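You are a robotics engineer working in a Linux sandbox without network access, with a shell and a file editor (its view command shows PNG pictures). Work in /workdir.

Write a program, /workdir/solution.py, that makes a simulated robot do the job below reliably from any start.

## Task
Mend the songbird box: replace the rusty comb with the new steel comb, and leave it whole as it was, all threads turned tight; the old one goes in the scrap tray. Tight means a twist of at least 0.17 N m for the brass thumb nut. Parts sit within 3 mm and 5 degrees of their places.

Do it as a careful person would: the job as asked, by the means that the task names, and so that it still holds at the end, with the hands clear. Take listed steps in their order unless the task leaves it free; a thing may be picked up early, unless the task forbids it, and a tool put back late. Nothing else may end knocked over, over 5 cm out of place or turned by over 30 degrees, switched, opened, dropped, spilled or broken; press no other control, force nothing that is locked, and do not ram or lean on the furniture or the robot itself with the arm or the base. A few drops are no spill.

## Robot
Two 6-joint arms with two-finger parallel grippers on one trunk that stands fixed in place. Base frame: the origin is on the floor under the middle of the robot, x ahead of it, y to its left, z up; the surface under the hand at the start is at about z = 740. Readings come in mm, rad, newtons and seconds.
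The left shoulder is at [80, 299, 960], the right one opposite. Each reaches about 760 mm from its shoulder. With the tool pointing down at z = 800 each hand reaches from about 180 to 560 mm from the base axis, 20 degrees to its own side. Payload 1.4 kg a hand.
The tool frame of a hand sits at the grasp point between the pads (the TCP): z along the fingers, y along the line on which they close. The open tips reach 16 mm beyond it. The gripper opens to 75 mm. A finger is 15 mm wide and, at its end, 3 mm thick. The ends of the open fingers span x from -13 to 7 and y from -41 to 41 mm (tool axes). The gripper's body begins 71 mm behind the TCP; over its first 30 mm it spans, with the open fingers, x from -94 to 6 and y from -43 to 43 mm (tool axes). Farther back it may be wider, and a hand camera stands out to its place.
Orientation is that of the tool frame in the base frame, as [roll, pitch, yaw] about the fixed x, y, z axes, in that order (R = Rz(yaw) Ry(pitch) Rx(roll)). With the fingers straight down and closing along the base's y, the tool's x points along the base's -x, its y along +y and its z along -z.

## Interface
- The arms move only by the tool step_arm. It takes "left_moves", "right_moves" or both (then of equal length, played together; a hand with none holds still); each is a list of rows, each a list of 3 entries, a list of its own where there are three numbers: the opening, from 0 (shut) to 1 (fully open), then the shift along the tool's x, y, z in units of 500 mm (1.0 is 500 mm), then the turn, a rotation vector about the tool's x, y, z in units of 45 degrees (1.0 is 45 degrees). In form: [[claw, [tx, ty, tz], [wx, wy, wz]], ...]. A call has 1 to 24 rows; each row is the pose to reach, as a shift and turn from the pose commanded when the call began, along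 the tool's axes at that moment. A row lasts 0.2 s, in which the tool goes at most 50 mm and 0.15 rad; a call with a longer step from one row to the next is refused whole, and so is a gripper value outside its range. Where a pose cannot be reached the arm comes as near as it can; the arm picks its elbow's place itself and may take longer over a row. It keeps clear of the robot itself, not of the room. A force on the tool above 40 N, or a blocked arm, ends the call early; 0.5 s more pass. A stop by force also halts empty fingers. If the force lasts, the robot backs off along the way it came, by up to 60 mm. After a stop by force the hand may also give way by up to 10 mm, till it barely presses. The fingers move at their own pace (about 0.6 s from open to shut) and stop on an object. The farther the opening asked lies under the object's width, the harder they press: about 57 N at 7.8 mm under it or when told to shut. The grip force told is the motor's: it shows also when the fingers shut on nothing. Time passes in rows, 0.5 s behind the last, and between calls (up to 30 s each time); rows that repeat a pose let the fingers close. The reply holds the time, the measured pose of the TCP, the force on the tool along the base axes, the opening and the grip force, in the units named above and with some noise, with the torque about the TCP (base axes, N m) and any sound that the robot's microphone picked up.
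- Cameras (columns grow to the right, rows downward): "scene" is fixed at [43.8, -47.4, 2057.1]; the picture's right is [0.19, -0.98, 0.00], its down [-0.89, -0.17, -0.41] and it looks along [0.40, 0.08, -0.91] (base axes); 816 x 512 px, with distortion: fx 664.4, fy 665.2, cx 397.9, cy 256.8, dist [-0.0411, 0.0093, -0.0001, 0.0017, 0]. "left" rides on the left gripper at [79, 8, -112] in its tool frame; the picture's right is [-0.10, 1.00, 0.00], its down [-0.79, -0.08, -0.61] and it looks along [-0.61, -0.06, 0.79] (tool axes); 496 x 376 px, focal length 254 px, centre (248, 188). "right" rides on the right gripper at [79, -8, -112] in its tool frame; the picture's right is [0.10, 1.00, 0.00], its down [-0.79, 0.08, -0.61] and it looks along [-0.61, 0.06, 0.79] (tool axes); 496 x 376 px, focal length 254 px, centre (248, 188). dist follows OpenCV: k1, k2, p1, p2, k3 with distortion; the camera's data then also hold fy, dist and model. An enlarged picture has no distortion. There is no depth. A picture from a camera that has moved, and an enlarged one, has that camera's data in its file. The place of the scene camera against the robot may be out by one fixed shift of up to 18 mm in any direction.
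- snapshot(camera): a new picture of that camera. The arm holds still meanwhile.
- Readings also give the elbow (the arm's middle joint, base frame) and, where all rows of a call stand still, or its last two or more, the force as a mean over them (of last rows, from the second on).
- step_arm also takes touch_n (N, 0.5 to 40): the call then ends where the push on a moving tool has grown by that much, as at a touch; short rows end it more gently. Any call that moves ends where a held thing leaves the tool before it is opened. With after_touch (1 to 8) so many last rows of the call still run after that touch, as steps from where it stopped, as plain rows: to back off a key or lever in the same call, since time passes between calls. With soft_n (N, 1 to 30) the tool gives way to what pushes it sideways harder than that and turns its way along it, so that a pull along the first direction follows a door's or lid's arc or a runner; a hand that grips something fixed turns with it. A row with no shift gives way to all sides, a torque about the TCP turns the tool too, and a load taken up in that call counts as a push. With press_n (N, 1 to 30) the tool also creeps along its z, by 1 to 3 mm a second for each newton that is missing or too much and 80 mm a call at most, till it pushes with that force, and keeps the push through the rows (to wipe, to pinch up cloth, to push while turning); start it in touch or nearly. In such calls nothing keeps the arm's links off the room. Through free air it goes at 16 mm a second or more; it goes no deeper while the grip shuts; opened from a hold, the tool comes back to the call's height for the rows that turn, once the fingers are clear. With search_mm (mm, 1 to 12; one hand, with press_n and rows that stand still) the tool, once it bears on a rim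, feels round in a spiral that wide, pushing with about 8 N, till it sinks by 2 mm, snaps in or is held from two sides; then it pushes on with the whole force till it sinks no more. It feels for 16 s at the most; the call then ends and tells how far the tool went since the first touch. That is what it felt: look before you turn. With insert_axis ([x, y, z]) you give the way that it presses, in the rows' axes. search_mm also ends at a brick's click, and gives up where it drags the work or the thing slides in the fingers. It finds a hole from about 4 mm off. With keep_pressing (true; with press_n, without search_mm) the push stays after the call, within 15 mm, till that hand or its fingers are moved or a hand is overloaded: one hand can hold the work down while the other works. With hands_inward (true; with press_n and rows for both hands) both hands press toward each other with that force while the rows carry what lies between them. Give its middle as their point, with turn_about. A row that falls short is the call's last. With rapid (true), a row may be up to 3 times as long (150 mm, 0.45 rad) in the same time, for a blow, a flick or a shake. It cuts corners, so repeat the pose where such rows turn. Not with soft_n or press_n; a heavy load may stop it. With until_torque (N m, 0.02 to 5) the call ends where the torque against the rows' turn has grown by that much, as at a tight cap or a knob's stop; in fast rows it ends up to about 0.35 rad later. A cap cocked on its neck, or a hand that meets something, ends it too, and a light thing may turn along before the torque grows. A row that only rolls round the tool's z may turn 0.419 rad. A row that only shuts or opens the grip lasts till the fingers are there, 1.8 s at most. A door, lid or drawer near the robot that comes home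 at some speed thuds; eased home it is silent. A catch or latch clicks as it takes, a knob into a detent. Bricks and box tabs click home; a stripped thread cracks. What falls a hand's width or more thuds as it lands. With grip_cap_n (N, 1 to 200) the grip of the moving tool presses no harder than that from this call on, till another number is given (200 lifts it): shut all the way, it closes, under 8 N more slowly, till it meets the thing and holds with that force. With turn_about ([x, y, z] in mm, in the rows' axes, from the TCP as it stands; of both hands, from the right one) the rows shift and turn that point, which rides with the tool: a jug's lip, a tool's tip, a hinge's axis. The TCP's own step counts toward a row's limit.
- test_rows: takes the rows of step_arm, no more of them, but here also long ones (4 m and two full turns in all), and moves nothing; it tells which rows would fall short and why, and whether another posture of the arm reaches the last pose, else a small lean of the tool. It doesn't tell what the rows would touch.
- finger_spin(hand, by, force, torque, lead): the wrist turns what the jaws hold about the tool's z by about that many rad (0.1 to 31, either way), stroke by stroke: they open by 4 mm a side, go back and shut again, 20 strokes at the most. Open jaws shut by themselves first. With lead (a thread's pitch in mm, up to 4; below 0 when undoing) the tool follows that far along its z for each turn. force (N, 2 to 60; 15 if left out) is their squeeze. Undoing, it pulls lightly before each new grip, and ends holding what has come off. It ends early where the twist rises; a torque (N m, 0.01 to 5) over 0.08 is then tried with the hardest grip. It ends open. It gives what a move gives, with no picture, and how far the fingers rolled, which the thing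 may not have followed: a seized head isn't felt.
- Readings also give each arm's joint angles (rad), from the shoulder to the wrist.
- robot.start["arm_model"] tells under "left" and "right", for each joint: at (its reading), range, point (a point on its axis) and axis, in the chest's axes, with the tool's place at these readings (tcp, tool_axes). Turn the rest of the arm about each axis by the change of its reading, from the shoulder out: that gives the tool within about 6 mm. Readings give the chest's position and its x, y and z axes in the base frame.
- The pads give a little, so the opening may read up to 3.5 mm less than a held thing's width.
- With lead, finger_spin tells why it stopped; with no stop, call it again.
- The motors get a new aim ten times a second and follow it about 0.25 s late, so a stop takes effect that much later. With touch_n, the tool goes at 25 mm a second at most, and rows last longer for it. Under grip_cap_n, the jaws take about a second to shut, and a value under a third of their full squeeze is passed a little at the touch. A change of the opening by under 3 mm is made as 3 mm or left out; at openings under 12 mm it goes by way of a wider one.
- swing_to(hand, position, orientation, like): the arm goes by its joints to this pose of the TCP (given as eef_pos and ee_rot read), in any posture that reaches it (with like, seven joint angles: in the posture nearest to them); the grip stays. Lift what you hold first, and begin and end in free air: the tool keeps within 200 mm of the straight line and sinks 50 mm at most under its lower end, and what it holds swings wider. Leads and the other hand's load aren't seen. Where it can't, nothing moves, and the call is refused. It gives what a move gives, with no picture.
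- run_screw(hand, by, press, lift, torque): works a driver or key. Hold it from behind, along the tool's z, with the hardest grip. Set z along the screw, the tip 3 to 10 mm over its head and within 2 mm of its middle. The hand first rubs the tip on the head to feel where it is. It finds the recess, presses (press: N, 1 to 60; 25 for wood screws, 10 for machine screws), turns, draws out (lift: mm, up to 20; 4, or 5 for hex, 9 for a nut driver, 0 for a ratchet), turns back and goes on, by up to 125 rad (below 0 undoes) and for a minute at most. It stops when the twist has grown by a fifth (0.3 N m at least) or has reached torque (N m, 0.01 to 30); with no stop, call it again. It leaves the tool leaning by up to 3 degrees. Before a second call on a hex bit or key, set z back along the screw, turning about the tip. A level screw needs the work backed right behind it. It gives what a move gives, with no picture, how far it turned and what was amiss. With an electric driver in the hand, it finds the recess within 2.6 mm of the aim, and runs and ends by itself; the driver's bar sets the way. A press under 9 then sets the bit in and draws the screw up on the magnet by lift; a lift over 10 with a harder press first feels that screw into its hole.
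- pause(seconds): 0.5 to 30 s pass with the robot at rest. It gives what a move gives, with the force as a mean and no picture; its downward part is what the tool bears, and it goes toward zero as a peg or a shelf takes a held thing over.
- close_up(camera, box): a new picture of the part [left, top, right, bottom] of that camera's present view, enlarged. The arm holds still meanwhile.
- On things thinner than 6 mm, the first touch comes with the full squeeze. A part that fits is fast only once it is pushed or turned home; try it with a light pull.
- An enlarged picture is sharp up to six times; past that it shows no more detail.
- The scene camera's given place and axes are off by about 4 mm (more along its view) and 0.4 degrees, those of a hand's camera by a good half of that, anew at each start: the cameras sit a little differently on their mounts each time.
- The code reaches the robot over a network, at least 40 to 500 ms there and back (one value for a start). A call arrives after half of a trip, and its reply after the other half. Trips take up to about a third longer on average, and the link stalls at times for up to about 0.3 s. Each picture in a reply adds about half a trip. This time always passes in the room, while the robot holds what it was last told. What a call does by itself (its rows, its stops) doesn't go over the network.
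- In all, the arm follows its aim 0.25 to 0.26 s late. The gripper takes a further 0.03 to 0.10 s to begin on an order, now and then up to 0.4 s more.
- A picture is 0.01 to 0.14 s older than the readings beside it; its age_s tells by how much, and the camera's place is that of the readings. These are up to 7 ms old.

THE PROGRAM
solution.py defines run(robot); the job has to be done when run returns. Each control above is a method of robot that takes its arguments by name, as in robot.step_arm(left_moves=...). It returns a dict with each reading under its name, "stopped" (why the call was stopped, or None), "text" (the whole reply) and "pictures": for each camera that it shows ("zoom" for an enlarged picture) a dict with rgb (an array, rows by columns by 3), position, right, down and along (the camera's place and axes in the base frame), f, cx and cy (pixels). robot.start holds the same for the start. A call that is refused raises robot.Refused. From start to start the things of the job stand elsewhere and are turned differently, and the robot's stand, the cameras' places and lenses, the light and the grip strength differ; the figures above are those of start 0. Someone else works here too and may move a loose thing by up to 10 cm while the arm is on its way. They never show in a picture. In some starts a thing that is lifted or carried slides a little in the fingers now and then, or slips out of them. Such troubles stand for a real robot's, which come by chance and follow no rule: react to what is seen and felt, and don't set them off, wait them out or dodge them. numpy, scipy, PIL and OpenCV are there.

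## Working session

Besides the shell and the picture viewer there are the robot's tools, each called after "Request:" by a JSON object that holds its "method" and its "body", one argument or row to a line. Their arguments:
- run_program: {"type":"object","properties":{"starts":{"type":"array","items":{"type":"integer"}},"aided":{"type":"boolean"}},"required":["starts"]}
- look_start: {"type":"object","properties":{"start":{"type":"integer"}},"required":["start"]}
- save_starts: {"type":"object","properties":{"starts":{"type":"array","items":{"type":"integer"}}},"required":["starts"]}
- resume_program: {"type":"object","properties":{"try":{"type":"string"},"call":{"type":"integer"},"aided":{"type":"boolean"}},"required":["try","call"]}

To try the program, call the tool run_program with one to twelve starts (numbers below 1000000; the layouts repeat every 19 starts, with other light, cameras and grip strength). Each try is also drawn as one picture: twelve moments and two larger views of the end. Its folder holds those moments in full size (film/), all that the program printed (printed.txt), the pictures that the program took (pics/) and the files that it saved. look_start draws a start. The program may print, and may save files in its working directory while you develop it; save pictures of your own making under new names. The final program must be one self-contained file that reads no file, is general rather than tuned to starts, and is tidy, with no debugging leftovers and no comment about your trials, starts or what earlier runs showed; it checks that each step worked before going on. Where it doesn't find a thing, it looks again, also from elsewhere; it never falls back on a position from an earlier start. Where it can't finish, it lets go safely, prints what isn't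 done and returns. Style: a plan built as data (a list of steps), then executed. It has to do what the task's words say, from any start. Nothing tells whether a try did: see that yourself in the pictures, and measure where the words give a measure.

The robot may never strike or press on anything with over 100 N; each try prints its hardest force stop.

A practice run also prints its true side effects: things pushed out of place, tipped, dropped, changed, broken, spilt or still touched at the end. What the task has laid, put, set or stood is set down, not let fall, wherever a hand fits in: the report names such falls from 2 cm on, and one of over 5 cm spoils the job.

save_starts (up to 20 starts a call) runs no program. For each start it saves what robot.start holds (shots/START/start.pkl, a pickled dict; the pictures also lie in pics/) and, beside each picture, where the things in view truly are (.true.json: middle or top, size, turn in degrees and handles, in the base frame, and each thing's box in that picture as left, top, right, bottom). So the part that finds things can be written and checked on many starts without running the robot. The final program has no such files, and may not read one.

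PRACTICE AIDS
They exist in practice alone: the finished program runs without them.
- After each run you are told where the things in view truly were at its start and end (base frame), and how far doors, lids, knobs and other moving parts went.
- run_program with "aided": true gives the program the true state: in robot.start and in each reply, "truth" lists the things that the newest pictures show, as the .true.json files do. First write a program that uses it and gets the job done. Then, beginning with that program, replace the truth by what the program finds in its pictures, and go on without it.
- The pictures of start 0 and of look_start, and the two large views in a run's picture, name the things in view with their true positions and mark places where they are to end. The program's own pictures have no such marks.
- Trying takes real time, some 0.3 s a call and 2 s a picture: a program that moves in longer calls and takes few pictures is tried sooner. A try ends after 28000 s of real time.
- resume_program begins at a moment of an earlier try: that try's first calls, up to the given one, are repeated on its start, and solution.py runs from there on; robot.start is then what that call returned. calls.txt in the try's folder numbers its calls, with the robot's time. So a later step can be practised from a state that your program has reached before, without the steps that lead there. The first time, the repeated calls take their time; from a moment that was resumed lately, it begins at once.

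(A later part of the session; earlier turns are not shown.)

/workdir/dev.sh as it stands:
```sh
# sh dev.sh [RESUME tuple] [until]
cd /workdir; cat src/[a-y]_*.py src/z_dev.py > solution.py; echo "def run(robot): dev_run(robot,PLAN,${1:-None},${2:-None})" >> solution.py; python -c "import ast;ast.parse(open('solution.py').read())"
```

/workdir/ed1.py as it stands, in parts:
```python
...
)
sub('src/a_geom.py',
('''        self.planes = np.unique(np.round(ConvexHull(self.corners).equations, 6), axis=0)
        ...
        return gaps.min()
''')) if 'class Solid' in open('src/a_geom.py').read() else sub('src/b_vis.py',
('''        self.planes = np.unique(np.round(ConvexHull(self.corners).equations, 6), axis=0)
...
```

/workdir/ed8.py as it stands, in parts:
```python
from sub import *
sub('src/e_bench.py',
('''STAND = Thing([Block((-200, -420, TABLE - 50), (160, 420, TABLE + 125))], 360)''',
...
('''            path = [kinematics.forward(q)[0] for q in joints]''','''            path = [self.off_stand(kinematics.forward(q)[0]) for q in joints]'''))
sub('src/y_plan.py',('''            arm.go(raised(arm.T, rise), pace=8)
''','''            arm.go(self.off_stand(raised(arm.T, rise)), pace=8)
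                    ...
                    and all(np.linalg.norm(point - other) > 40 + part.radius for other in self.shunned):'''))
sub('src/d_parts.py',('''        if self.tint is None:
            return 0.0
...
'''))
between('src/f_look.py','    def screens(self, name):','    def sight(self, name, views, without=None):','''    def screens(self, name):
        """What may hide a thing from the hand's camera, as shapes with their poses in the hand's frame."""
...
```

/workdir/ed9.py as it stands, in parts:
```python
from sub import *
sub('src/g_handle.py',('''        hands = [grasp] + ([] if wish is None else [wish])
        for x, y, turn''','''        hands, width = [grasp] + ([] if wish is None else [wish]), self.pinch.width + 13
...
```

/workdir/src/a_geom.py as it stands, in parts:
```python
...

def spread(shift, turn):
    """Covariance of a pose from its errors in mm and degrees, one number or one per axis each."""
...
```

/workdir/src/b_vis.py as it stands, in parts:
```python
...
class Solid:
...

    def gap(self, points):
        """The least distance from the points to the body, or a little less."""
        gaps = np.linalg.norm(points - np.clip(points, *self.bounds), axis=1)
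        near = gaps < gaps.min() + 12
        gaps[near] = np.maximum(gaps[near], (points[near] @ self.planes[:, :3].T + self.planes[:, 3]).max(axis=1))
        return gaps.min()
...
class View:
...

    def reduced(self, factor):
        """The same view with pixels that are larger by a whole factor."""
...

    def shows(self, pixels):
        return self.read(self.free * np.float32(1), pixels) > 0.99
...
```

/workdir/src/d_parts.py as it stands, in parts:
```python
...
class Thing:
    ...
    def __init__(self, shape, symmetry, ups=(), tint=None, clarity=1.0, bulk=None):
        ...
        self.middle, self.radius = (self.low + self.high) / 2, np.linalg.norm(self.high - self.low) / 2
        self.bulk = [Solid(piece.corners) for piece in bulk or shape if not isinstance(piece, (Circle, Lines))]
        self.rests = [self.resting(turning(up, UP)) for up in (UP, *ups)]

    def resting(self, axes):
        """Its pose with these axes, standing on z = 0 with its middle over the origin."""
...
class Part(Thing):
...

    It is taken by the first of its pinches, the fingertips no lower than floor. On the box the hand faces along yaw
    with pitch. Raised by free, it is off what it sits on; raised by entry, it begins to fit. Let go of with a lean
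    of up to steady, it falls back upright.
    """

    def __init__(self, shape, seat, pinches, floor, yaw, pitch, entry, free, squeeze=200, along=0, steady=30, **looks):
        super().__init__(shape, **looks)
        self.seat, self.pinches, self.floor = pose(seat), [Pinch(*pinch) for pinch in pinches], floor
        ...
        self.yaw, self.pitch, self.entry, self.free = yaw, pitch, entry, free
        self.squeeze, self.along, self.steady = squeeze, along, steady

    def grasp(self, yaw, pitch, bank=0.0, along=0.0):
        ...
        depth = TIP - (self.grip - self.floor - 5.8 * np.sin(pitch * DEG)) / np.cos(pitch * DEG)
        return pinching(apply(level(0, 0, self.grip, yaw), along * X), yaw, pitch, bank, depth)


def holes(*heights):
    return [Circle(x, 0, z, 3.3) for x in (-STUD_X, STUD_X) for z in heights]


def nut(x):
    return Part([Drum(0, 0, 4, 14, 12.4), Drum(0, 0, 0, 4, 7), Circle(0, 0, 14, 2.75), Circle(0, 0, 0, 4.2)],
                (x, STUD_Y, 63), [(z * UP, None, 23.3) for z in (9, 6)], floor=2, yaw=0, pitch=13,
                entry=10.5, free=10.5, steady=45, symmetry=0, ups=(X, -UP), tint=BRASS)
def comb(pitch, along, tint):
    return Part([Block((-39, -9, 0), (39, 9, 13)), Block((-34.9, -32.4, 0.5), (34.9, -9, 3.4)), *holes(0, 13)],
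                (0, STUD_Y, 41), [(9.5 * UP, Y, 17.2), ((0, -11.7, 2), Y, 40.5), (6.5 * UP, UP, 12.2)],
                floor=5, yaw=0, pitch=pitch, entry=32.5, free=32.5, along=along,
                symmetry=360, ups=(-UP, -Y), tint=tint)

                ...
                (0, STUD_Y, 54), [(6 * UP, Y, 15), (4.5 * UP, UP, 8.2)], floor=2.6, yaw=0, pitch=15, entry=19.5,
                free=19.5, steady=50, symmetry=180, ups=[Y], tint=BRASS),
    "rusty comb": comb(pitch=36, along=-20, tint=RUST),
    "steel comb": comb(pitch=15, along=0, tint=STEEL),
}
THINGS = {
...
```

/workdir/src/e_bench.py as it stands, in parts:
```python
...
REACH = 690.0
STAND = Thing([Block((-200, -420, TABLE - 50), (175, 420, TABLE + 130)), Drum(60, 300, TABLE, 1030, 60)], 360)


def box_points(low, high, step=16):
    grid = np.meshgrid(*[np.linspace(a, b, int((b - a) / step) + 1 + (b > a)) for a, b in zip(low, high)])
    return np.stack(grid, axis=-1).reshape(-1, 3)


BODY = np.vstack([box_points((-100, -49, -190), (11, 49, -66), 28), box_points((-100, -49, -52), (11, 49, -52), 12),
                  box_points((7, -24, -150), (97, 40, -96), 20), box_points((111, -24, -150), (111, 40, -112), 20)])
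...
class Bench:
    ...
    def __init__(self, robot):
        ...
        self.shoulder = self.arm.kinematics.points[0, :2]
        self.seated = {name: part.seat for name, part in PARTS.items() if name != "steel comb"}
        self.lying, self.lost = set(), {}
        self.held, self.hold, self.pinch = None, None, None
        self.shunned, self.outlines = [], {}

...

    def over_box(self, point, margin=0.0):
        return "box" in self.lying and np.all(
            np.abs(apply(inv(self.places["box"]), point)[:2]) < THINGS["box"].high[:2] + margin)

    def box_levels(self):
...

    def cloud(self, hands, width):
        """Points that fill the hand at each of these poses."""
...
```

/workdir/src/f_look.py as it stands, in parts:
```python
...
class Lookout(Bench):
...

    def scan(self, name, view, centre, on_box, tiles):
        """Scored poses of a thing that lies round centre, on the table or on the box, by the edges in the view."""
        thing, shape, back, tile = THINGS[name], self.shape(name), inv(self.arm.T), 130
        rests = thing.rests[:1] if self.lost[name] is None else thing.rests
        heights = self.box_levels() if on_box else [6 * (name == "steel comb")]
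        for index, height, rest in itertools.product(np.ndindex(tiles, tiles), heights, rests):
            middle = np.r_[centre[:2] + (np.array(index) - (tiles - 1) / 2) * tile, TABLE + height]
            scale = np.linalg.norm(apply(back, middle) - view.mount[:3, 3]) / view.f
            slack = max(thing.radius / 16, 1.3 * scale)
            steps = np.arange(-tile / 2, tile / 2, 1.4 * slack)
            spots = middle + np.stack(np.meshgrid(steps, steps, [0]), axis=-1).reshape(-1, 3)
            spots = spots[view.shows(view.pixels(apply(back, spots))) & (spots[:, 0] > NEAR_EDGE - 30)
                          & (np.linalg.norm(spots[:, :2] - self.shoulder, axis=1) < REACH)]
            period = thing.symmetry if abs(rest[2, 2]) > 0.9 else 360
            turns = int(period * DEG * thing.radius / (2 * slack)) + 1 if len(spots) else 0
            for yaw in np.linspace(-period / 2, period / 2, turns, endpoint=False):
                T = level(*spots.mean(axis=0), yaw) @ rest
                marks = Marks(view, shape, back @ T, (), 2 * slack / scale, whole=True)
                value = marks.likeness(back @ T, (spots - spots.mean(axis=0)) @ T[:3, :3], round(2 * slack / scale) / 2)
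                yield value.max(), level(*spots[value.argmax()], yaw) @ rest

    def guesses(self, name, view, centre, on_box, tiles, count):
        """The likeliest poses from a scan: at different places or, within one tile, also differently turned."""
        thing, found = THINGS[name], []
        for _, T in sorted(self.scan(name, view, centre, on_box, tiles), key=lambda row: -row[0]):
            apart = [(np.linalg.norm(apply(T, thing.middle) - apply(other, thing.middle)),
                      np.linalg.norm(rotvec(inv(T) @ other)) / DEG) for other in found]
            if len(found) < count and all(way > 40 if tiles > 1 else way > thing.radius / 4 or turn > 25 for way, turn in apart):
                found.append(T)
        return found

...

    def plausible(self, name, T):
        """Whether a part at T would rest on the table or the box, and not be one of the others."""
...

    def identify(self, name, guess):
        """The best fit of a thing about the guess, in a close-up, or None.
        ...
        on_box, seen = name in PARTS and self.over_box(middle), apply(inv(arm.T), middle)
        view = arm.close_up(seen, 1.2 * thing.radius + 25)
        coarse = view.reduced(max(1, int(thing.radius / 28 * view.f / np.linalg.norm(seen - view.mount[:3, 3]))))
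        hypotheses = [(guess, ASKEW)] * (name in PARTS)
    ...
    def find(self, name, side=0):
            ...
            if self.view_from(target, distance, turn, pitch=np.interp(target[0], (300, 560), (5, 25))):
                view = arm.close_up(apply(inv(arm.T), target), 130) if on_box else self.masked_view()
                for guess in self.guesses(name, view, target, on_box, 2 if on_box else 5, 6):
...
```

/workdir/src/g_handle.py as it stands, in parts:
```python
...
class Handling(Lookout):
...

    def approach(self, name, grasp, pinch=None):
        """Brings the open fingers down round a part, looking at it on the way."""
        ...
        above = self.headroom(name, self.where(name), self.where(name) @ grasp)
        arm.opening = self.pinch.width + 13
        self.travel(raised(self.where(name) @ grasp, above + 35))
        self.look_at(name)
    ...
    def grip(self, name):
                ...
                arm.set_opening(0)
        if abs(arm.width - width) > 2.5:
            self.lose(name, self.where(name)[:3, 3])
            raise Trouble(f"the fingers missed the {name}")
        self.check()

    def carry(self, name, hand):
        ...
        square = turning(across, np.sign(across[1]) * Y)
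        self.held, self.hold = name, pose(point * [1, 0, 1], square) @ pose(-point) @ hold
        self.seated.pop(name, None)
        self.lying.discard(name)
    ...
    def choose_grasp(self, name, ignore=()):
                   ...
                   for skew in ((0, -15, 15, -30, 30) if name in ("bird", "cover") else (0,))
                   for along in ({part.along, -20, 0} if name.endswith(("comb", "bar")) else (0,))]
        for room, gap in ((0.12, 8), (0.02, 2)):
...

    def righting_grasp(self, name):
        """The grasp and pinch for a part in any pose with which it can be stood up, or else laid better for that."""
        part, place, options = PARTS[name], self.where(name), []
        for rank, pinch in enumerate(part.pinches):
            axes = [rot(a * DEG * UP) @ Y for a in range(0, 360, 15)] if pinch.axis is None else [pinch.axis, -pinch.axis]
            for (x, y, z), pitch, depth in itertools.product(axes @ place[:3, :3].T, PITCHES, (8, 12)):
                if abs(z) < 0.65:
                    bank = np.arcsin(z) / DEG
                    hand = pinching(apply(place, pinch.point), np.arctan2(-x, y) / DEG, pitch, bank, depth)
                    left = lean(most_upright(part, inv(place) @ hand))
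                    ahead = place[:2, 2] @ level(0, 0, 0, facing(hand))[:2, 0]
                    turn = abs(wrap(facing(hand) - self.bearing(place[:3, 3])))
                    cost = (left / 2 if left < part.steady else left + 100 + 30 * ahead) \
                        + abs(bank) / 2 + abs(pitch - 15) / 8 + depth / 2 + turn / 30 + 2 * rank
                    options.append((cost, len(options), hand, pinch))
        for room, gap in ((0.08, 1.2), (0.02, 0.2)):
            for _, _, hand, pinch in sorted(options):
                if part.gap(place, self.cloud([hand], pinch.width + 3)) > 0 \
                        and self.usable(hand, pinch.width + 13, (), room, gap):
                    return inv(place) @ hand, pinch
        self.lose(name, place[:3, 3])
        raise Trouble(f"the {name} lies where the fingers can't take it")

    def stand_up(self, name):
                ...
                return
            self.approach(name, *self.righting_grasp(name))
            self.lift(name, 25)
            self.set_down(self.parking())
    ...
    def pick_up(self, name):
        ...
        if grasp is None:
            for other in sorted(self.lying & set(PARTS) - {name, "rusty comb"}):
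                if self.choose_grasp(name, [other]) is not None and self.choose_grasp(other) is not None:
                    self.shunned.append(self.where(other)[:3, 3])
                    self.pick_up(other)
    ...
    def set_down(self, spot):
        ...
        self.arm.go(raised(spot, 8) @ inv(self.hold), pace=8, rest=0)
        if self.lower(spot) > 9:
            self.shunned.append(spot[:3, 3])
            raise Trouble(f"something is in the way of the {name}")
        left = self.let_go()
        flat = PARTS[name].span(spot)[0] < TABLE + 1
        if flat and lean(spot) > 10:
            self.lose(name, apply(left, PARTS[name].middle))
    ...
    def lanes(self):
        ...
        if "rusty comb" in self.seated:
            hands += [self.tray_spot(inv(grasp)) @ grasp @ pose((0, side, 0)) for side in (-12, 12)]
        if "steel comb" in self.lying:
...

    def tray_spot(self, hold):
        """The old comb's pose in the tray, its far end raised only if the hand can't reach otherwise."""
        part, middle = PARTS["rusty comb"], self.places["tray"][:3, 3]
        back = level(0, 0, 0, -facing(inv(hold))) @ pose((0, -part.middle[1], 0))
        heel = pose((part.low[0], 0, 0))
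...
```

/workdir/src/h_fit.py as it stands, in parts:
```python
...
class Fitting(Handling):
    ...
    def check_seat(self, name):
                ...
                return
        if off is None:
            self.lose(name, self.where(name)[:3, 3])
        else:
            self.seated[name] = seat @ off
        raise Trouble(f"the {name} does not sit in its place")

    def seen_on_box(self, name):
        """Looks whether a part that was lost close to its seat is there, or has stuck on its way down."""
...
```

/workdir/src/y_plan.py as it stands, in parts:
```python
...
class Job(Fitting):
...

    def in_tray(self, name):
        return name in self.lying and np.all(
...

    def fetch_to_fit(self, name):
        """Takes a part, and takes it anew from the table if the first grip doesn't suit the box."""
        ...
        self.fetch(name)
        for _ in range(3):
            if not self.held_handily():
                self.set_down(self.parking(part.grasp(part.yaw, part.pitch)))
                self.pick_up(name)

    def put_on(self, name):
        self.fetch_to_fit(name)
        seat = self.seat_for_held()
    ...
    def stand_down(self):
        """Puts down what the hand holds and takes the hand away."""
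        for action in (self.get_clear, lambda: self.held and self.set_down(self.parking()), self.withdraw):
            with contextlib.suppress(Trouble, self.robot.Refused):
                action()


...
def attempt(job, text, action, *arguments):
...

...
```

```bash
cd /workdir && cat > ed10.py <<'E'
from sub import *
sub('src/a_geom.py',('''def spread(shift, turn):''','''def box_points(low, high, step=16):
    grid = np.meshgrid(*[np.linspace(a, b, int((b - a) / step) + 1 + (b > a)) for a, b in zip(low, high)])
    return np.stack(grid, axis=-1).reshape(-1, 3)


def spread(shift, turn):'''))
sub('src/b_vis.py',
('''    def gap(self, points):
''','''    def depth(self, points):
        return -(points @ self.planes[:, :3].T + self.planes[:, 3]).max(axis=1)

    def core(self, step):
        """Points that fill the body, a little way in from its faces."""
        low, high = self.bounds
        points = box_points(np.minimum(low + 2, (low + high) / 2), np.maximum(high - 2, (low + high) / 2), step)
        return points[self.depth(points) > 0.9]

    def gap(self, points):
'''),
('''np.maximum(gaps[near], (points[near] @ self.planes[:, :3].T + self.planes[:, 3]).max(axis=1))''','''np.maximum(gaps[near], -self.depth(points[near]))'''),
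('''    def reduced(self, factor):''','''    def blank_edges(self, shape, T):
        """Leaves out the edges that a shape at T accounts for."""
        for column, row in self.pixels(apply(T, Marks(self, shape, T, (), 1.5).points)):
            cv2.circle(self.free, (round(column), round(row)), 3, 0, -1)
        self.cache.clear()

    def reduced(self, factor):'''))
sub('src/d_parts.py',
('''        self.bulk = [Solid(piece.corners) for piece in bulk or shape if not isinstance(piece, (Circle, Lines))]
''','''        self.bulk = [Solid(piece.corners) for piece in bulk or shape
                     if isinstance(getattr(piece, "piece", piece), Solid)]
        self.core = np.vstack([solid.core(self.radius / 10) for solid in self.bulk])
'''),
('''def holes(*heights):
    return [Circle(x, 0, z, 3.3) for x in (-STUD_X, STUD_X) for z in heights]
''','''def holes(*heights):
    return [Circle(x, 0, z, 3.3) for x in (-STUD_X, STUD_X) for z in heights]


COMB = [Block((-39, -9, 0), (39, 9, 13)), Block((-34.9, -32.4, 0.5), (34.9, -9, 3.4)), *holes(0, 13)]
UPTURN = pose((0, 11.7, 13), np.diag([-1.0, 1, -1]))
'''),
('''    return Part([Block((-39, -9, 0), (39, 9, 13)), Block((-34.9, -32.4, 0.5), (34.9, -9, 3.4)), *holes(0, 13)],
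                (0, STUD_Y, 41), [(9.5 * UP, Y, 17.2), ((0, -11.7, 2), Y, 40.5), (6.5 * UP, UP, 12.2)],
''','''    return Part(COMB, (0, STUD_Y, 41), [(9.5 * UP, Y, 17.2), ((0, -11.7, 2), Y, 40.5), (6.5 * UP, UP, 12.2)],
'''),
('''    "steel comb": comb(pitch=15, along=0, tint=STEEL),
''','''    "upturned comb": Part(placed(COMB, UPTURN), (0, STUD_Y - 11.7, 41),
                          [(10.5 * UP, Y, 40.5), ((0, 11.7, 6.5), UP, 12.2)], floor=4, yaw=0, pitch=36, entry=32.5,
                          free=32.5, along=-20, symmetry=360, ups=(-UP, -Y), tint=RUST),
    "steel comb": comb(pitch=15, along=0, tint=STEEL),
'''))
sub('src/e_bench.py',
('''def box_points(low, high, step=16):
    grid = np.meshgrid(*[np.linspace(a, b, int((b - a) / step) + 1 + (b > a)) for a, b in zip(low, high)])
    return np.stack(grid, axis=-1).reshape(-1, 3)


BODY''','BODY'),
('''TABLE, 1030, 60)], 360)


BODY''','''TABLE, 1030, 60)], 360)
BODY'''),
('''        self.seated = {name: part.seat for name, part in PARTS.items() if name != "steel comb"}
''','''        self.seated = {name: part.seat for name, part in PARTS.items() if name not in ("steel comb", "upturned comb")}
'''),
('''        self.held, self.hold, self.pinch = None, None, None
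''','''        self.held, self.hold, self.pinch, self.balked = None, None, None, False
'''),
('''    def over_box(self, point, margin=0.0):
        return "box" in self.lying and np.all(
            np.abs(apply(inv(self.places["box"]), point)[:2]) < THINGS["box"].high[:2] + margin)
''','''    def over_box(self, points, margin=0.0):
        return "box" in self.lying and np.all(
            np.abs(apply(inv(self.places["box"]), points)[..., :2]) < THINGS["box"].high[:2] + margin, axis=-1)

    def in_tray(self, name):
        return name in self.lying and np.all(
            np.abs(apply(inv(self.places["tray"]) @ self.where(name), PARTS[name].middle)) < (35, 28, 17))
'''),
('''    def cloud(self, hands, width):''','''    def buried(self, points):
        """Whether many of the points lie well inside the things."""
        inside = [solid.depth(apply(inv(self.where(name)), points)) > 1.2
                  for name in self.known() for solid in THINGS[name].bulk]
        return np.mean(np.any(inside, axis=0)) > 0.22

    def cloud(self, hands, width):'''))
between('src/f_look.py','    def scan(self','    def guesses(','''    def scan(self, name, view, centre, on_box, tiles):
        """Scored poses of a thing that lies round centre, on the table or on the box, by the edges in the view."""
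        thing, shape, back, tile = THINGS[name], self.shape(name), inv(self.arm.T), 130
        rests = thing.rests[:1] if self.lost[name] is None else thing.rests
        lies = [(6 * (name == "steel comb"), rest) for rest in rests if tiles > 1 or not on_box]
        lies += [(height, thing.resting(rot(slant * DEG * X) @ rest[:3, :3]))
                 for height in self.box_levels() for rest in rests for slant in (0, -30, 30) if on_box]
        for index, (height, rest) in itertools.product(np.ndindex(tiles, tiles), lies):
            middle = np.r_[centre[:2] + (np.array(index) - (tiles - 1) / 2) * tile, TABLE + height]
            scale = np.linalg.norm(apply(back, middle) - view.mount[:3, 3]) / view.f
            slack = max(thing.radius / 16, 1.3 * scale)
            steps = np.arange(-tile / 2, tile / 2, 1.4 * slack)
            spots = middle + np.stack(np.meshgrid(steps, steps, [0]), axis=-1).reshape(-1, 3)
            pixels = view.pixels(apply(back, spots))
            spots = spots[(view.frames(pixels) if on_box else view.shows(pixels)) & (spots[:, 0] > NEAR_EDGE - 30)
                          & (self.over_box(spots) == (height > 20))
                          & (np.linalg.norm(spots[:, :2] - self.shoulder, axis=1) < REACH)]
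            period = thing.symmetry if abs(rest[2, 2]) > 0.9 else 360
            turns = int(period * DEG * thing.radius / (2 * slack)) + 1 if len(spots) else 0
            for yaw in np.linspace(-period / 2, period / 2, turns, endpoint=False):
                T = level(*spots.mean(axis=0), yaw) @ rest
                marks = Marks(view, shape, back @ T, (), 2 * slack / scale, whole=True)
                value = marks.likeness(back @ T, (spots - spots.mean(axis=0)) @ T[:3, :3], round(2 * slack / scale) / 2)
                yield value.max(), level(*spots[value.argmax()], yaw) @ rest

''')
sub('src/b_vis.py',('''    def shows(self, pixels):''','''    def frames(self, pixels):
        return np.all((pixels > 0) & (pixels < self.free.shape[::-1]), axis=-1)

    def shows(self, pixels):'''))
between('src/f_look.py','    def plausible(','    def identify(','''    def box_view(self, point, radius):
        """A close-up of a place on the box, without the edges of the box itself."""
        view = self.arm.close_up(apply(inv(self.arm.T), point), radius)
        box = self.sight("box", [view])
        view.blank_edges(box.shape, box.T)
        return view

    def plausible(self, name, T):
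        """Whether a part at T would rest on the table or against something, and not be inside it."""
        core, lowest = apply(T, PARTS[name].core), PARTS[name].span(T)[0] - TABLE
        return lowest > -7 and not self.buried(core) and (self.gap(core) < 10 or lowest < 14 and PARTS[name].tilt(T) < 30)

''')
sub('src/f_look.py',
('''        view = arm.close_up(seen, 1.2 * thing.radius + 25)
''','''        radius = 1.2 * thing.radius + 25
        view = self.box_view(middle, radius) if on_box else arm.close_up(seen, radius)
'''),
('''arm.close_up(apply(inv(arm.T), target), 130) if on_box''','''self.box_view(target, 130) if on_box'''),
('''            if len(found) < count and all(way > 40 if tiles > 1 else way > thing.radius / 4 or turn > 25 for way, turn in apart):
                found.append(T)
''','''            if len(found) == count:
                break
            if all(way > 40 if tiles > 1 else way > thing.radius / 4 or turn > 25 for way, turn in apart) \\
                    and not (on_box and self.buried(apply(raised(T, 4), thing.core))):
                found.append(T)
'''))
sub('src/g_handle.py',
('''    def approach(self, name, grasp, pinch=None):''','''    def approach(self, name, grasp, pinch=None, slack=13):'''),
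('''        arm.opening = self.pinch.width + 13
''','''        arm.opening = self.pinch.width + slack
'''),
('''        if abs(arm.width - width) > 2.5:''','''        if not -2.5 < arm.width - width < 1.2 + width / 40:'''),
('''        self.held, self.hold = name, pose(point * [1, 0, 1], square) @ pose(-point) @ hold
''','''        self.held, self.hold, self.balked = name, pose(point * [1, 0, 1], square) @ pose(-point) @ hold, False
'''),
('''        """The grasp and pinch for a part in any pose with which it can be stood up, or else laid better for that."""''',
 '''        """The grasp, pinch and slack with which a part can be stood up, or else laid better for that; or None."""'''),
('PITCHES, (8, 12)):','PITCHES, (8, 12, 14.5)):'),
('''        for room, gap in ((0.08, 1.2), (0.02, 0.2)):
''','''        for slack, room, gap in ((13, 0.08, 1.2), (7, 0.02, 0.4)):
'''),
('''                        and self.usable(hand, pinch.width + 13, (), room, gap):
                    return inv(place) @ hand, pinch
        self.lose(name, place[:3, 3])
        raise Trouble(f"the {name} lies where the fingers can't take it")
''','''                        and self.usable(hand, pinch.width + slack, (), room, gap):
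                    return inv(place) @ hand, pinch, slack
        return None

    def plan_shove(self, name):
        """The poses between which the shut fingertips push a part to where there is most room, or None."""
        part, place, options = PARTS[name], self.where(name), []
        core, point = apply(place, part.core), apply(place, np.mean(part.bulk[0].bounds, axis=0))
        point[2] = max(TABLE + 3, point[2] - 2)
        for angle in range(0, 360, 15):
            way = level(0, 0, 0, angle)[:3, 0]
            behind = next(s for s in itertools.count(0, 2) if part.gap(place, np.array([point - s * way])) > 11)
            for length in range(6, 130, 6):
                if self.gap(core + length * way + 2 * UP, [name]) <= 0:
                    break
                end, landed = point + length * way, core + length * way - (core[:, 2].min() - TABLE) * UP
                cost = length / 10 - min(self.gap(landed, [name]), 40) + max(0, 320 - end[0]) / 2 \\
                    + max(0, np.linalg.norm(end[:2] - self.shoulder) - 480) / 2
                if length % 30 == 0:
                    options.append((cost, len(options), point - behind * way, (length + 8) * way))
        for _, _, start, stroke in sorted(options)[:30]:
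            for pitch, turn in itertools.product((15, 0, 30, 42), (0, -40, 40, -80, 80)):
                hand = pinching(start, self.bearing(start) + turn, pitch, 0, TIP - 5.8 * np.sin(pitch * DEG))
                if self.usable(hand, 0, (), 0.03, 1) and all(
                        self.usable(pose(share * stroke) @ hand, 0, [name], 0.03, 1) for share in np.linspace(0.2, 1, 5)):
                    return hand, pose(stroke) @ hand
        return None

    def shove(self, name):
        """Pushes a part that the fingers can't take to another place, where it has to be found again."""
        arm, hands, point = self.arm, self.plan_shove(name), self.where(name)[:3, 3]
        if hands:
            arm.opening, grasps = 0, [inv(self.where(name)) @ hand for hand in hands]
            self.travel(raised(hands[0], self.headroom(name, self.where(name), hands[0]) + 25))
            self.look_at(name)
            start, end = (self.where(name) @ grasp for grasp in grasps)
            arm.go(raised(start, arm.T[2, 3] - start[2, 3]), start, pace=8)
            arm.settle(start, within=1.2)
            self.check()
            arm.go(end, pace=5, touch_n=12)
            point = point + (arm.T - start)[:3, 3]
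            arm.glide([raised(arm.reading, 60)], pace=8)
        self.lose(name, point)
        raise Trouble(f"the {name} lay where the fingers can't take it")
'''),
('''            self.approach(name, *self.righting_grasp(name))
''','''            self.approach(name, *self.righting_grasp(name) or self.shove(name))
'''),
('''            for other in sorted(self.lying & set(PARTS) - {name, "rusty comb"}):
                if self.choose_grasp(name, [other]) is not None and self.choose_grasp(other) is not None:
''','''            for other in sorted(self.lying & set(PARTS) - {name}):
                if not self.in_tray(other) and self.choose_grasp(name, [other]) is not None \\
                        and self.choose_grasp(other) is not None:
'''),
('''            self.lose(name, self.where(name)[:3, 3])
            raise Trouble(f"the {name} lies out of reach")
''','''            self.shove(name)
'''),
('''        if self.lower(spot) > 9:
            self.shunned.append(spot[:3, 3])
''','''        high = self.lower(spot) > 9
        if high and not self.balked:
            self.balked = True
            self.shunned.append(spot[:3, 3])
'''),
('''        if flat and lean(spot) > 10:''','''        if high or flat and lean(spot) > 10:'''),
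('''self.tray_spot(inv(grasp))''','''self.tray_spot(old, inv(grasp))'''),
('''    def tray_spot(self, hold):''','''    def tray_spot(self, part, hold):'''),
('''        part, middle = PARTS["rusty comb"], self.places["tray"][:3, 3]
''','''        middle = self.places["tray"][:3, 3]
'''))
sub('src/h_fit.py',
('''        if off is None:
            self.lose(name, last)
        else:
            self.seated[name] = seat @ off
            del self.lost[name]
        return off is not None
''','''        if off is None or (seat @ off)[2, 3] < part.seat[2, 3] - 2.5:
            self.lose(name, last)
            return False
        self.seated[name] = seat @ off
        del self.lost[name]
        return True
'''))
between('src/y_plan.py','    def in_tray(','    def fetch_to_fit','''    def old_comb(self):
        """The name that the rusty comb goes by: where it has fallen on its back, it is taken as it lies."""
        for name, other in (("rusty comb", "upturned comb"), ("upturned comb", "rusty comb")):
            if name in self.lying and lean(self.where(name)) > 110:
                turn = inv(UPTURN) if name == "rusty comb" else UPTURN
                self.calibration.place(other, self.where(name) @ turn, spread((3, 3, 1), (1, 1, 3)))
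                self.lying ^= {name, other}
        return "upturned comb" if "upturned comb" in (*self.lying, self.held) else "rusty comb"

    def scrap(self):
        name = self.old_comb()
        if self.in_tray(name):
            return
        self.fetch(name)
        self.view_from(self.places["tray"][:3, 3], 270, turn=25, pitch=28)
        self.look_at("tray")
        self.travel(raised(self.tray_spot(PARTS[name], self.hold), 45) @ inv(self.hold))
        self.look_at("tray")
        self.set_down(self.tray_spot(PARTS[name], self.hold))
        if not self.in_tray(name):
            raise Trouble(f"the {name} is not in the tray")

''')
sub('src/y_plan.py',('Job.scrap, "rusty comb")','Job.scrap)'),
('''        for action in (self.get_clear, lambda: self.held and self.set_down(self.parking()), self.withdraw):
            with contextlib.suppress(Trouble, self.robot.Refused):
                action()
''','''        for _ in range(3):
            with contextlib.suppress(Exception):
                self.get_clear()
                if self.held:
                    self.set_down(self.parking())
                return self.withdraw()
'''),
('except (Trouble, job.robot.Refused) as trouble:','except Exception as trouble:'),
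('''            log("!! TROUBLE", text, trouble) #dev
''','''            log("!! TROUBLE", text, trouble, "" if isinstance(trouble, Trouble) else traceback.format_exc()) #dev
'''))
sub('src/z_dev.py',("else a[0])):.0f}","else a[1])):.0f}"),("job.__dict__.setdefault('amiss',set());","job.__dict__.setdefault('amiss',set()); job.__dict__.setdefault('balked',False);"),
("    for n in ('parking','tray_spot'):","""    for n in ('plan_shove','righting_grasp'):
        def g(self,*a,f=getattr(Job,n),n=n):
            t=time.process_time(); r=f(self,*a); log(f"  {n} ->",r and ([txt(h) for h in r] if n=='plan_shove' else (txt(self.where(a[0])@r[0]),r[1].width,r[2])),f"{time.process_time()-t:.1f}s"); return r
        setattr(Job,n,g)
    for n in ('parking','tray_spot'):"""))
E
python ed10.py && sh dev.sh && python -c "
import time;t=time.time()
from solution import *
print(time.time()-t,{k:len(v.core) for k,v in THINGS.items()})"
```

```text
0.5212576389312744 {'box': 762, 'tray': 480, 'dome': 1193, 'bird': 200, 'cover': 1596, 'near nut': 730, 'far nut': 730, 'bar': 240, 'rusty comb': 456, 'upturned comb': 456, 'steel comb': 456}
```

```bash
cd /workdir && python - <<'E'
from sub import *
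sub('src/g_handle.py',('''            self.approach(name, *self.righting_grasp(name) or self.shove(name))
''','''            way = self.righting_grasp(name)
            if way is None:
                raise self.shove(name)
            self.approach(name, *way)
'''),('''            self.shove(name)
        self.approach(name, grasp)''','''            raise self.shove(name)
        self.approach(name, grasp)'''),
('''        """Pushes a part that the fingers can't take to another place, where it has to be found again."""''','''        """Pushes a part that the fingers can't take elsewhere, to be found again; gives the trouble to raise."""'''),
('''        raise Trouble(f"the {name} lay where''','''        return Trouble(f"the {name} lay where'''))
E
sh dev.sh; cat > t44.py <<'E'
from t31 import *
def pb2(h): return txt(h)+pb(h)+f' f{facing(h):.0f}'
def show(job,name,T):
    job.seated.pop(name,None); job.lost.pop(name,None); job.lying.discard(name); job.balked=False
    print(name,txt(T),'buried',job.buried(apply(T,PARTS[name].core)),'plaus',job.plausible(name,T))
    job.lying.add(name); job.places[name]=T; 
    if name=='rusty comb': name=job.old_comb()
    T=job.where(name); t=time.process_time()
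    if lean(T)<25 and not job.over_box(apply(T,PARTS[name].middle)):
        g=job.choose_grasp(name); print('  choose',None if g is None else pb2(T@g),f'{time.process_time()-t:.0f}s')
        if g is not None and 'comb' in name:
            job.pinch=PARTS[name].pinches[0]; job.arm.opening=0
            try: print('  tray',pb2(job.tray_spot(PARTS[name],inv(g))@g))
            except Trouble as e: print('  ',e)
    else:
        w=job.righting_grasp(name); print('  right',w and (pb2(T@w[0]),w[1].width,w[2]),f'{time.process_time()-t:.0f}s')
    t=time.process_time(); h=job.plan_shove(name); print('  shove',h and [pb2(x) for x in h],f'{time.process_time()-t:.0f}s')
if __name__=='__main__':
    for y in (31,33,36):
        j=load('033_start14','12r456'); show(j,'bar',j.places['box']@level(0,y,44.5))
    j=load('033_start14','12r456'); show(j,'bar',j.places['box']@level(0,56,44))
    j=load('033_start14','12r456'); show(j,'bar',j.places['box']@level(0,56,37)@pose(axes=rot([86*DEG,0,0]))@pose((0,0,-4.5)))
    j=load('033_start14','12r456'); show(j,'bar',j.places['box']@level(-75,0,0,90))
    for yaw in (105,60,15,150):
        j=load('033_start10','10r327'); show(j,'rusty comb',level(643,244,740,yaw)@PARTS['rusty comb'].rests[1])
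    j=load('033_start8','10r388'); print(txt(j.places['box'])); show(j,'rusty comb',level(504,282,740,166)@PARTS['rusty comb'].rests[1])
    j=load('033_start8','10r388'); show(j,'rusty comb',j.places['box']@level(0,56,32.5))
E
python t44.py
```

```text
bar (539,223,784,-0|0) buried False plaus True
  right None 0s
  shove None 3s
bar (539,225,784,-0|0) buried False plaus True
  right None 0s
  shove None 3s
bar (539,228,784,-0|0) buried False plaus True
  right None 0s
  shove None 3s
bar (539,248,784,-0|0) buried True plaus False
  right ('(535,248,804,-0|165)p15 b-0 f-0', 15, 13) 0s
  shove None 0s
bar (539,253,776,-0|86) buried True plaus False
  right None 0s
  shove None 0s
bar (463,192,740,90|0) buried False plaus True
  choose None 1s
  shove ['(464,146,757,-101|165)p15 b0 f-101', '(464,184,757,-101|165)p15 b0 f-101'] 1s
rusty comb (632,241,753,0|180) buried False plaus True
  choose (635,270,760,-51|143)p36 b8 f-75 0s
  tray (569,-76,764,-12|143)p36 b8 f-36
  shove ['(599,286,755,-1|150)p30 b0 f-1', '(618,253,755,-1|150)p30 b0 f-1'] 2s
rusty comb (633,250,753,0|180) buried False plaus True
  choose None 1s
  shove ['(598,243,755,-6|150)p30 b0 f-6', '(634,253,755,-6|150)p30 b0 f-6'] 1s
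rusty comb (640,255,753,0|180) buried False plaus True
  choose (639,244,760,-25|157)p22 b-8 f15 0s
  tray (589,-87,775,-58|137)p42 b-8 f-39
  shove ['(583,243,755,-6|150)p30 b0 f-6', '(620,252,755,-6|150)p30 b0 f-6'] 2s
rusty comb (637,234,753,0|180) buried False plaus True
  choose (620,257,760,-30|144)p36 b-0 f-30 0s
  tray (569,-75,764,-36|144)p36 b0 f-36
  shove ['(591,238,755,-47|150)p30 b0 f-47', '(629,238,755,-47|150)p30 b0 f-47'] 3s
(527,143,740,-0|0)
rusty comb (501,271,753,0|180) buried False plaus True
  choose (478,288,760,-14|144)p36 b-0 f-14 0s
  tray (581,-48,764,-34|144)p36 b0 f-34
  shove ['(481,254,758,-6|165)p15 b0 f-6', '(507,281,758,-6|165)p15 b0 f-6'] 1s
rusty comb (527,199,772,-0|0) buried True plaus False
  right ('(523,199,796,-0|165)p15 b-0 f-0', 17.2, 13) 0s
  shove None 0s
```

```bash
cd /workdir && python - <<'E'
from sub import *
between('src/g_handle.py','    def righting_grasp(','    def plan_shove(','''    def righting_grasp(self, name):
        """The grasp, pinch and slack with which a part can be stood up, or else laid better for that; or None."""
        part, place, options = PARTS[name], self.where(name), []
        for (awkward, pinch, axis, askew), pitch, depth in itertools.product(part.all_pinches(), PITCHES, (8, 12, 14.5)):
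            x, y, z = place[:3, :3] @ axis
            bank = np.arcsin(np.clip(z, -1, 1)) / DEG + askew
            if abs(bank) < 41:
                hand = pinching(apply(place, pinch.point), np.arctan2(-x, y) / DEG, pitch, bank, depth)
                left = lean(most_upright(part, inv(place) @ hand))
                ahead = place[:2, 2] @ level(0, 0, 0, facing(hand))[:2, 0]
                turn = abs(wrap(facing(hand) - self.bearing(place[:3, 3])))
                cost = (left / 2 if left < part.steady else left + 100 + 30 * ahead) \\
                    + abs(bank) / 2 + abs(pitch - 15) / 8 + depth / 2 + turn / 30 + awkward
                options.append((cost, len(options), hand, pinch))
        for slack, room, gap in ((13, 0.08, 1.2), (7, 0.02, 0.4)):
            for _, _, hand, pinch in sorted(options):
                if part.gap(place, self.cloud([hand], pinch.width + 5)) > 0 \\
                        and self.usable(hand, pinch.width + slack, (), room, gap):
                    return inv(place) @ hand, pinch, slack
        return None

''')
sub('src/g_handle.py',('''            for pitch, turn in itertools.product((15, 0, 30, 42), (0, -40, 40, -80, 80)):
                hand = pinching(start, self.bearing(start) + turn, pitch, 0, TIP - 5.8 * np.sin(pitch * DEG))
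''','''            for bank, pitch, turn in itertools.product((0, -15, 15), (15, 0, 35), (0, -25, 25, -50, 50, -80, 80)):
                hand = pinching(start, self.bearing(start) + turn, pitch, bank, TIP - 5.8 * np.sin(pitch * DEG))
'''),
('''({part.along, -20, 0} if name.endswith(("comb", "bar")) else (0,))]''','''{part.along, -part.leeway, 0}]'''))
sub('src/d_parts.py',
('''    It is taken by the first of its pinches, the fingertips no lower than floor. On the box the hand faces along yaw
    with pitch. Raised by free, it is off what it sits on; raised by entry, it begins to fit. Let go of with a lean
    of up to steady, it falls back upright.
''','''    It is taken by the first of its pinches, shifted by along and at need by up to leeway, the fingertips no lower
    than floor. On the box the hand faces along yaw with pitch. Raised by free, it is off what it sits on; raised
    by entry, it begins to fit. Let go of with a lean of up to steady, it falls back upright.
'''),
('''entry, free, squeeze=200, along=0, steady=30, **looks):''','''entry, free,
                 squeeze=200, along=0, leeway=0, steady=30, **looks):'''),
('''self.squeeze, self.along, self.steady = squeeze, along, steady''','''self.squeeze, self.along, self.leeway, self.steady = squeeze, along, leeway, steady'''),
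('''along * X), yaw, pitch, bank, depth)
''','''along * X), yaw, pitch, bank, depth)

    def all_pinches(self):
        """Every way to take it: how awkward that is, the pinch, the axis to close along and a lean off that axis."""
        for rank, pinch in enumerate(self.pinches):
            round_axes = [level(0, 0, 0, angle)[:3, 1] for angle in range(0, 360, 15)]
            for axis, along, askew in itertools.product(round_axes if pinch.axis is None else (pinch.axis, -pinch.axis),
                                                        {0, -self.leeway, self.leeway}, (0, -10, 10) if self.leeway else [0]):
                yield 2 * rank + abs(along) / 5 + abs(askew), pinch._replace(point=pinch.point + along * X), axis, askew
'''),
('''along=along,
''','''along=along, leeway=20,
'''),
('''along=-20, symmetry=360''','''along=-20, leeway=20, symmetry=360'''),
('''free=19.5, steady=50''','''free=19.5, leeway=20, steady=50'''))
E
sh dev.sh; python t44.py
```

```text
bar (539,223,784,-0|0) buried False plaus True
  right ('(519,226,804,180|170)p-0 b-10 f-0', 15, 7) 3s
  shove ['(586,226,802,-138|165)p-0 b-15 f42', '(488,226,802,-138|165)p-0 b-15 f42'] 3s
bar (539,225,784,-0|0) buried False plaus True
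  right None 3s
  shove ['(487,216,802,-167|165)p-0 b-15 f13', '(524,225,802,-167|165)p-0 b-15 f13'] 5s
bar (539,228,784,-0|0) buried False plaus True
  right None 3s
  shove None 7s
bar (539,248,784,-0|0) buried True plaus False
  right ('(535,248,804,-0|165)p15 b-0 f-0', 15, 13) 0s
  shove None 0s
bar (539,253,776,-0|86) buried True plaus False
  right None 3s
  shove None 0s
bar (463,192,740,90|0) buried False plaus True
  choose None 1s
  shove ['(462,146,757,-71|165)p15 b0 f-71', '(462,184,757,-71|165)p15 b0 f-71'] 4s
rusty comb (632,241,753,0|180) buried False plaus True
  choose (635,270,760,-51|143)p36 b8 f-75 0s
  tray (569,-76,764,-12|143)p36 b8 f-36
  shove ['(601,288,758,-66|159)p15 b-15 f24', '(620,255,758,-66|159)p15 b-15 f24'] 2s
rusty comb (633,250,753,0|180) buried False plaus True
  choose None 1s
  shove ['(599,242,758,-46|159)p15 b-15 f44', '(636,252,758,-46|159)p15 b-15 f44'] 2s
rusty comb (640,255,753,0|180) buried False plaus True
  choose (639,244,760,-25|157)p22 b-8 f15 0s
  tray (589,-87,775,-58|137)p42 b-8 f-39
  shove ['(585,244,758,-71|159)p15 b-15 f19', '(622,254,758,-71|159)p15 b-15 f19'] 3s
rusty comb (637,234,753,0|180) buried False plaus True
  choose (620,257,760,-30|144)p36 b-0 f-30 0s
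  tray (569,-75,764,-36|144)p36 b0 f-36
  shove ['(591,235,759,-107|165)p-0 b-15 f73', '(629,235,759,-107|165)p-0 b-15 f73'] 5s
(527,143,740,-0|0)
rusty comb (501,271,753,0|180) buried False plaus True
  choose (478,288,760,-14|144)p36 b-0 f-14 0s
  tray (581,-48,764,-34|144)p36 b0 f-34
  shove ['(481,254,758,-6|165)p15 b0 f-6', '(507,281,758,-6|165)p15 b0 f-6'] 1s
rusty comb (527,199,772,-0|0) buried True plaus False
  right ('(523,199,796,-0|165)p15 b-0 f-0', 17.2, 13) 0s
  shove None 0s
```

```bash
cd /workdir && python - <<'E'
from sub import *
sub('src/g_handle.py',("TIP - 5.8 * np.sin(pitch * DEG))\n                if self.usable(hand, 0","TIP + 5.8 * np.tan(pitch * DEG))\n                if self.usable(hand, 0"))
E
sh dev.sh; python t44.py | head -18
```

```text
bar (539,223,784,-0|0) buried False plaus True
  right ('(519,226,804,180|170)p-0 b-10 f-0', 15, 7) 3s
  shove ['(583,233,803,-58|145)p35 b0 f-58', '(455,233,803,-58|145)p35 b0 f-58'] 1s
bar (539,225,784,-0|0) buried False plaus True
  right None 3s
  shove ['(583,235,803,-58|145)p35 b0 f-58', '(455,235,803,-58|145)p35 b0 f-58'] 1s
bar (539,228,784,-0|0) buried False plaus True
  right None 3s
  shove ['(585,233,803,-98|159)p15 b-15 f-8', '(457,233,803,-98|159)p15 b-15 f-8'] 1s
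bar (539,248,784,-0|0) buried True plaus False
  right ('(535,248,804,-0|165)p15 b-0 f-0', 15, 13) 0s
  shove None 0s
bar (539,253,776,-0|86) buried True plaus False
  right None 3s
  shove None 0s
bar (463,192,740,90|0) buried False plaus True
  choose None 1s
  shove ['(462,146,759,-71|165)p15 b0 f-71', '(462,184,759,-71|165)p15 b0 f-71'] 6s
```

```bash
cd /workdir; sh dev.sh "('033_start14','12r456')" 13
```

```text
(no output)
```

Request:
{"method": "resume_program", "body": {
  "try": "033_start14",
  "call": 456
}}

```text
start 14: the program ran to its end; ended at 956 s after 110 calls; force stops 0; side effects: none; picture: runs/034_start14/film.png
truly, at the start (base frame, mm): songbird box middle [530.0, 190.0, 800.0], turned -90.0 degrees; steel comb middle [595.0, 500.0, 752.0], turned -114.0 degrees; walnut cover middle [530.0, 190.0, 808.0], turned -90.0 degrees; clear dome middle [530.0, 190.0, 882.0], turned -90.0 degrees; yellow bird middle [530.0, 194.0, 871.0], turned -90.0 degrees; scrap tray top [607.0, 1.0, 744.0], turned -90.0 degrees; scrap tray middle [607.0, 1.0, 751.0], turned -90.0 degrees
truly, at the end (base frame, mm): songbird box middle [530.0, 190.0, 800.0], turned -90.0 degrees; steel comb middle [529.0, 235.0, 787.0], turned -90.0 degrees; clamp bar middle [526.0, 223.0, 787.0], turned 90.0 degrees; walnut cover middle [434.0, 416.0, 782.0], turned -72.0 degrees; clear dome middle [362.0, 146.0, 788.0], turned -116.0 degrees; brass thumb nut middle [463.0, 28.0, 747.0], turned -74.0 degrees; brass thumb nut middle [363.0, 27.0, 747.0], turned -112.0 degrees; yellow bird middle [392.0, 266.0, 760.0], turned -5.0 degrees; rusty comb middle [605.0, 0.0, 750.0], turned -118.0 degrees; scrap tray top [607.0, 1.0, 744.0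], turned -90.0 degrees; spares board middle [615.0, 448.0, 746.0], turned -76.0 degrees
put the bar on: the bar is not where it was
put the bar on: the bar is not where it was
put the bar on: the bar is not where it was
put the bar on: the bar is not where it was
put the bar on: the bar is not where it was
put the bar on: the bar is not where it was
put the bar on: the bar is not where it was
put the bar on: the bar is not where it was
NOT DONE put the bar on
```

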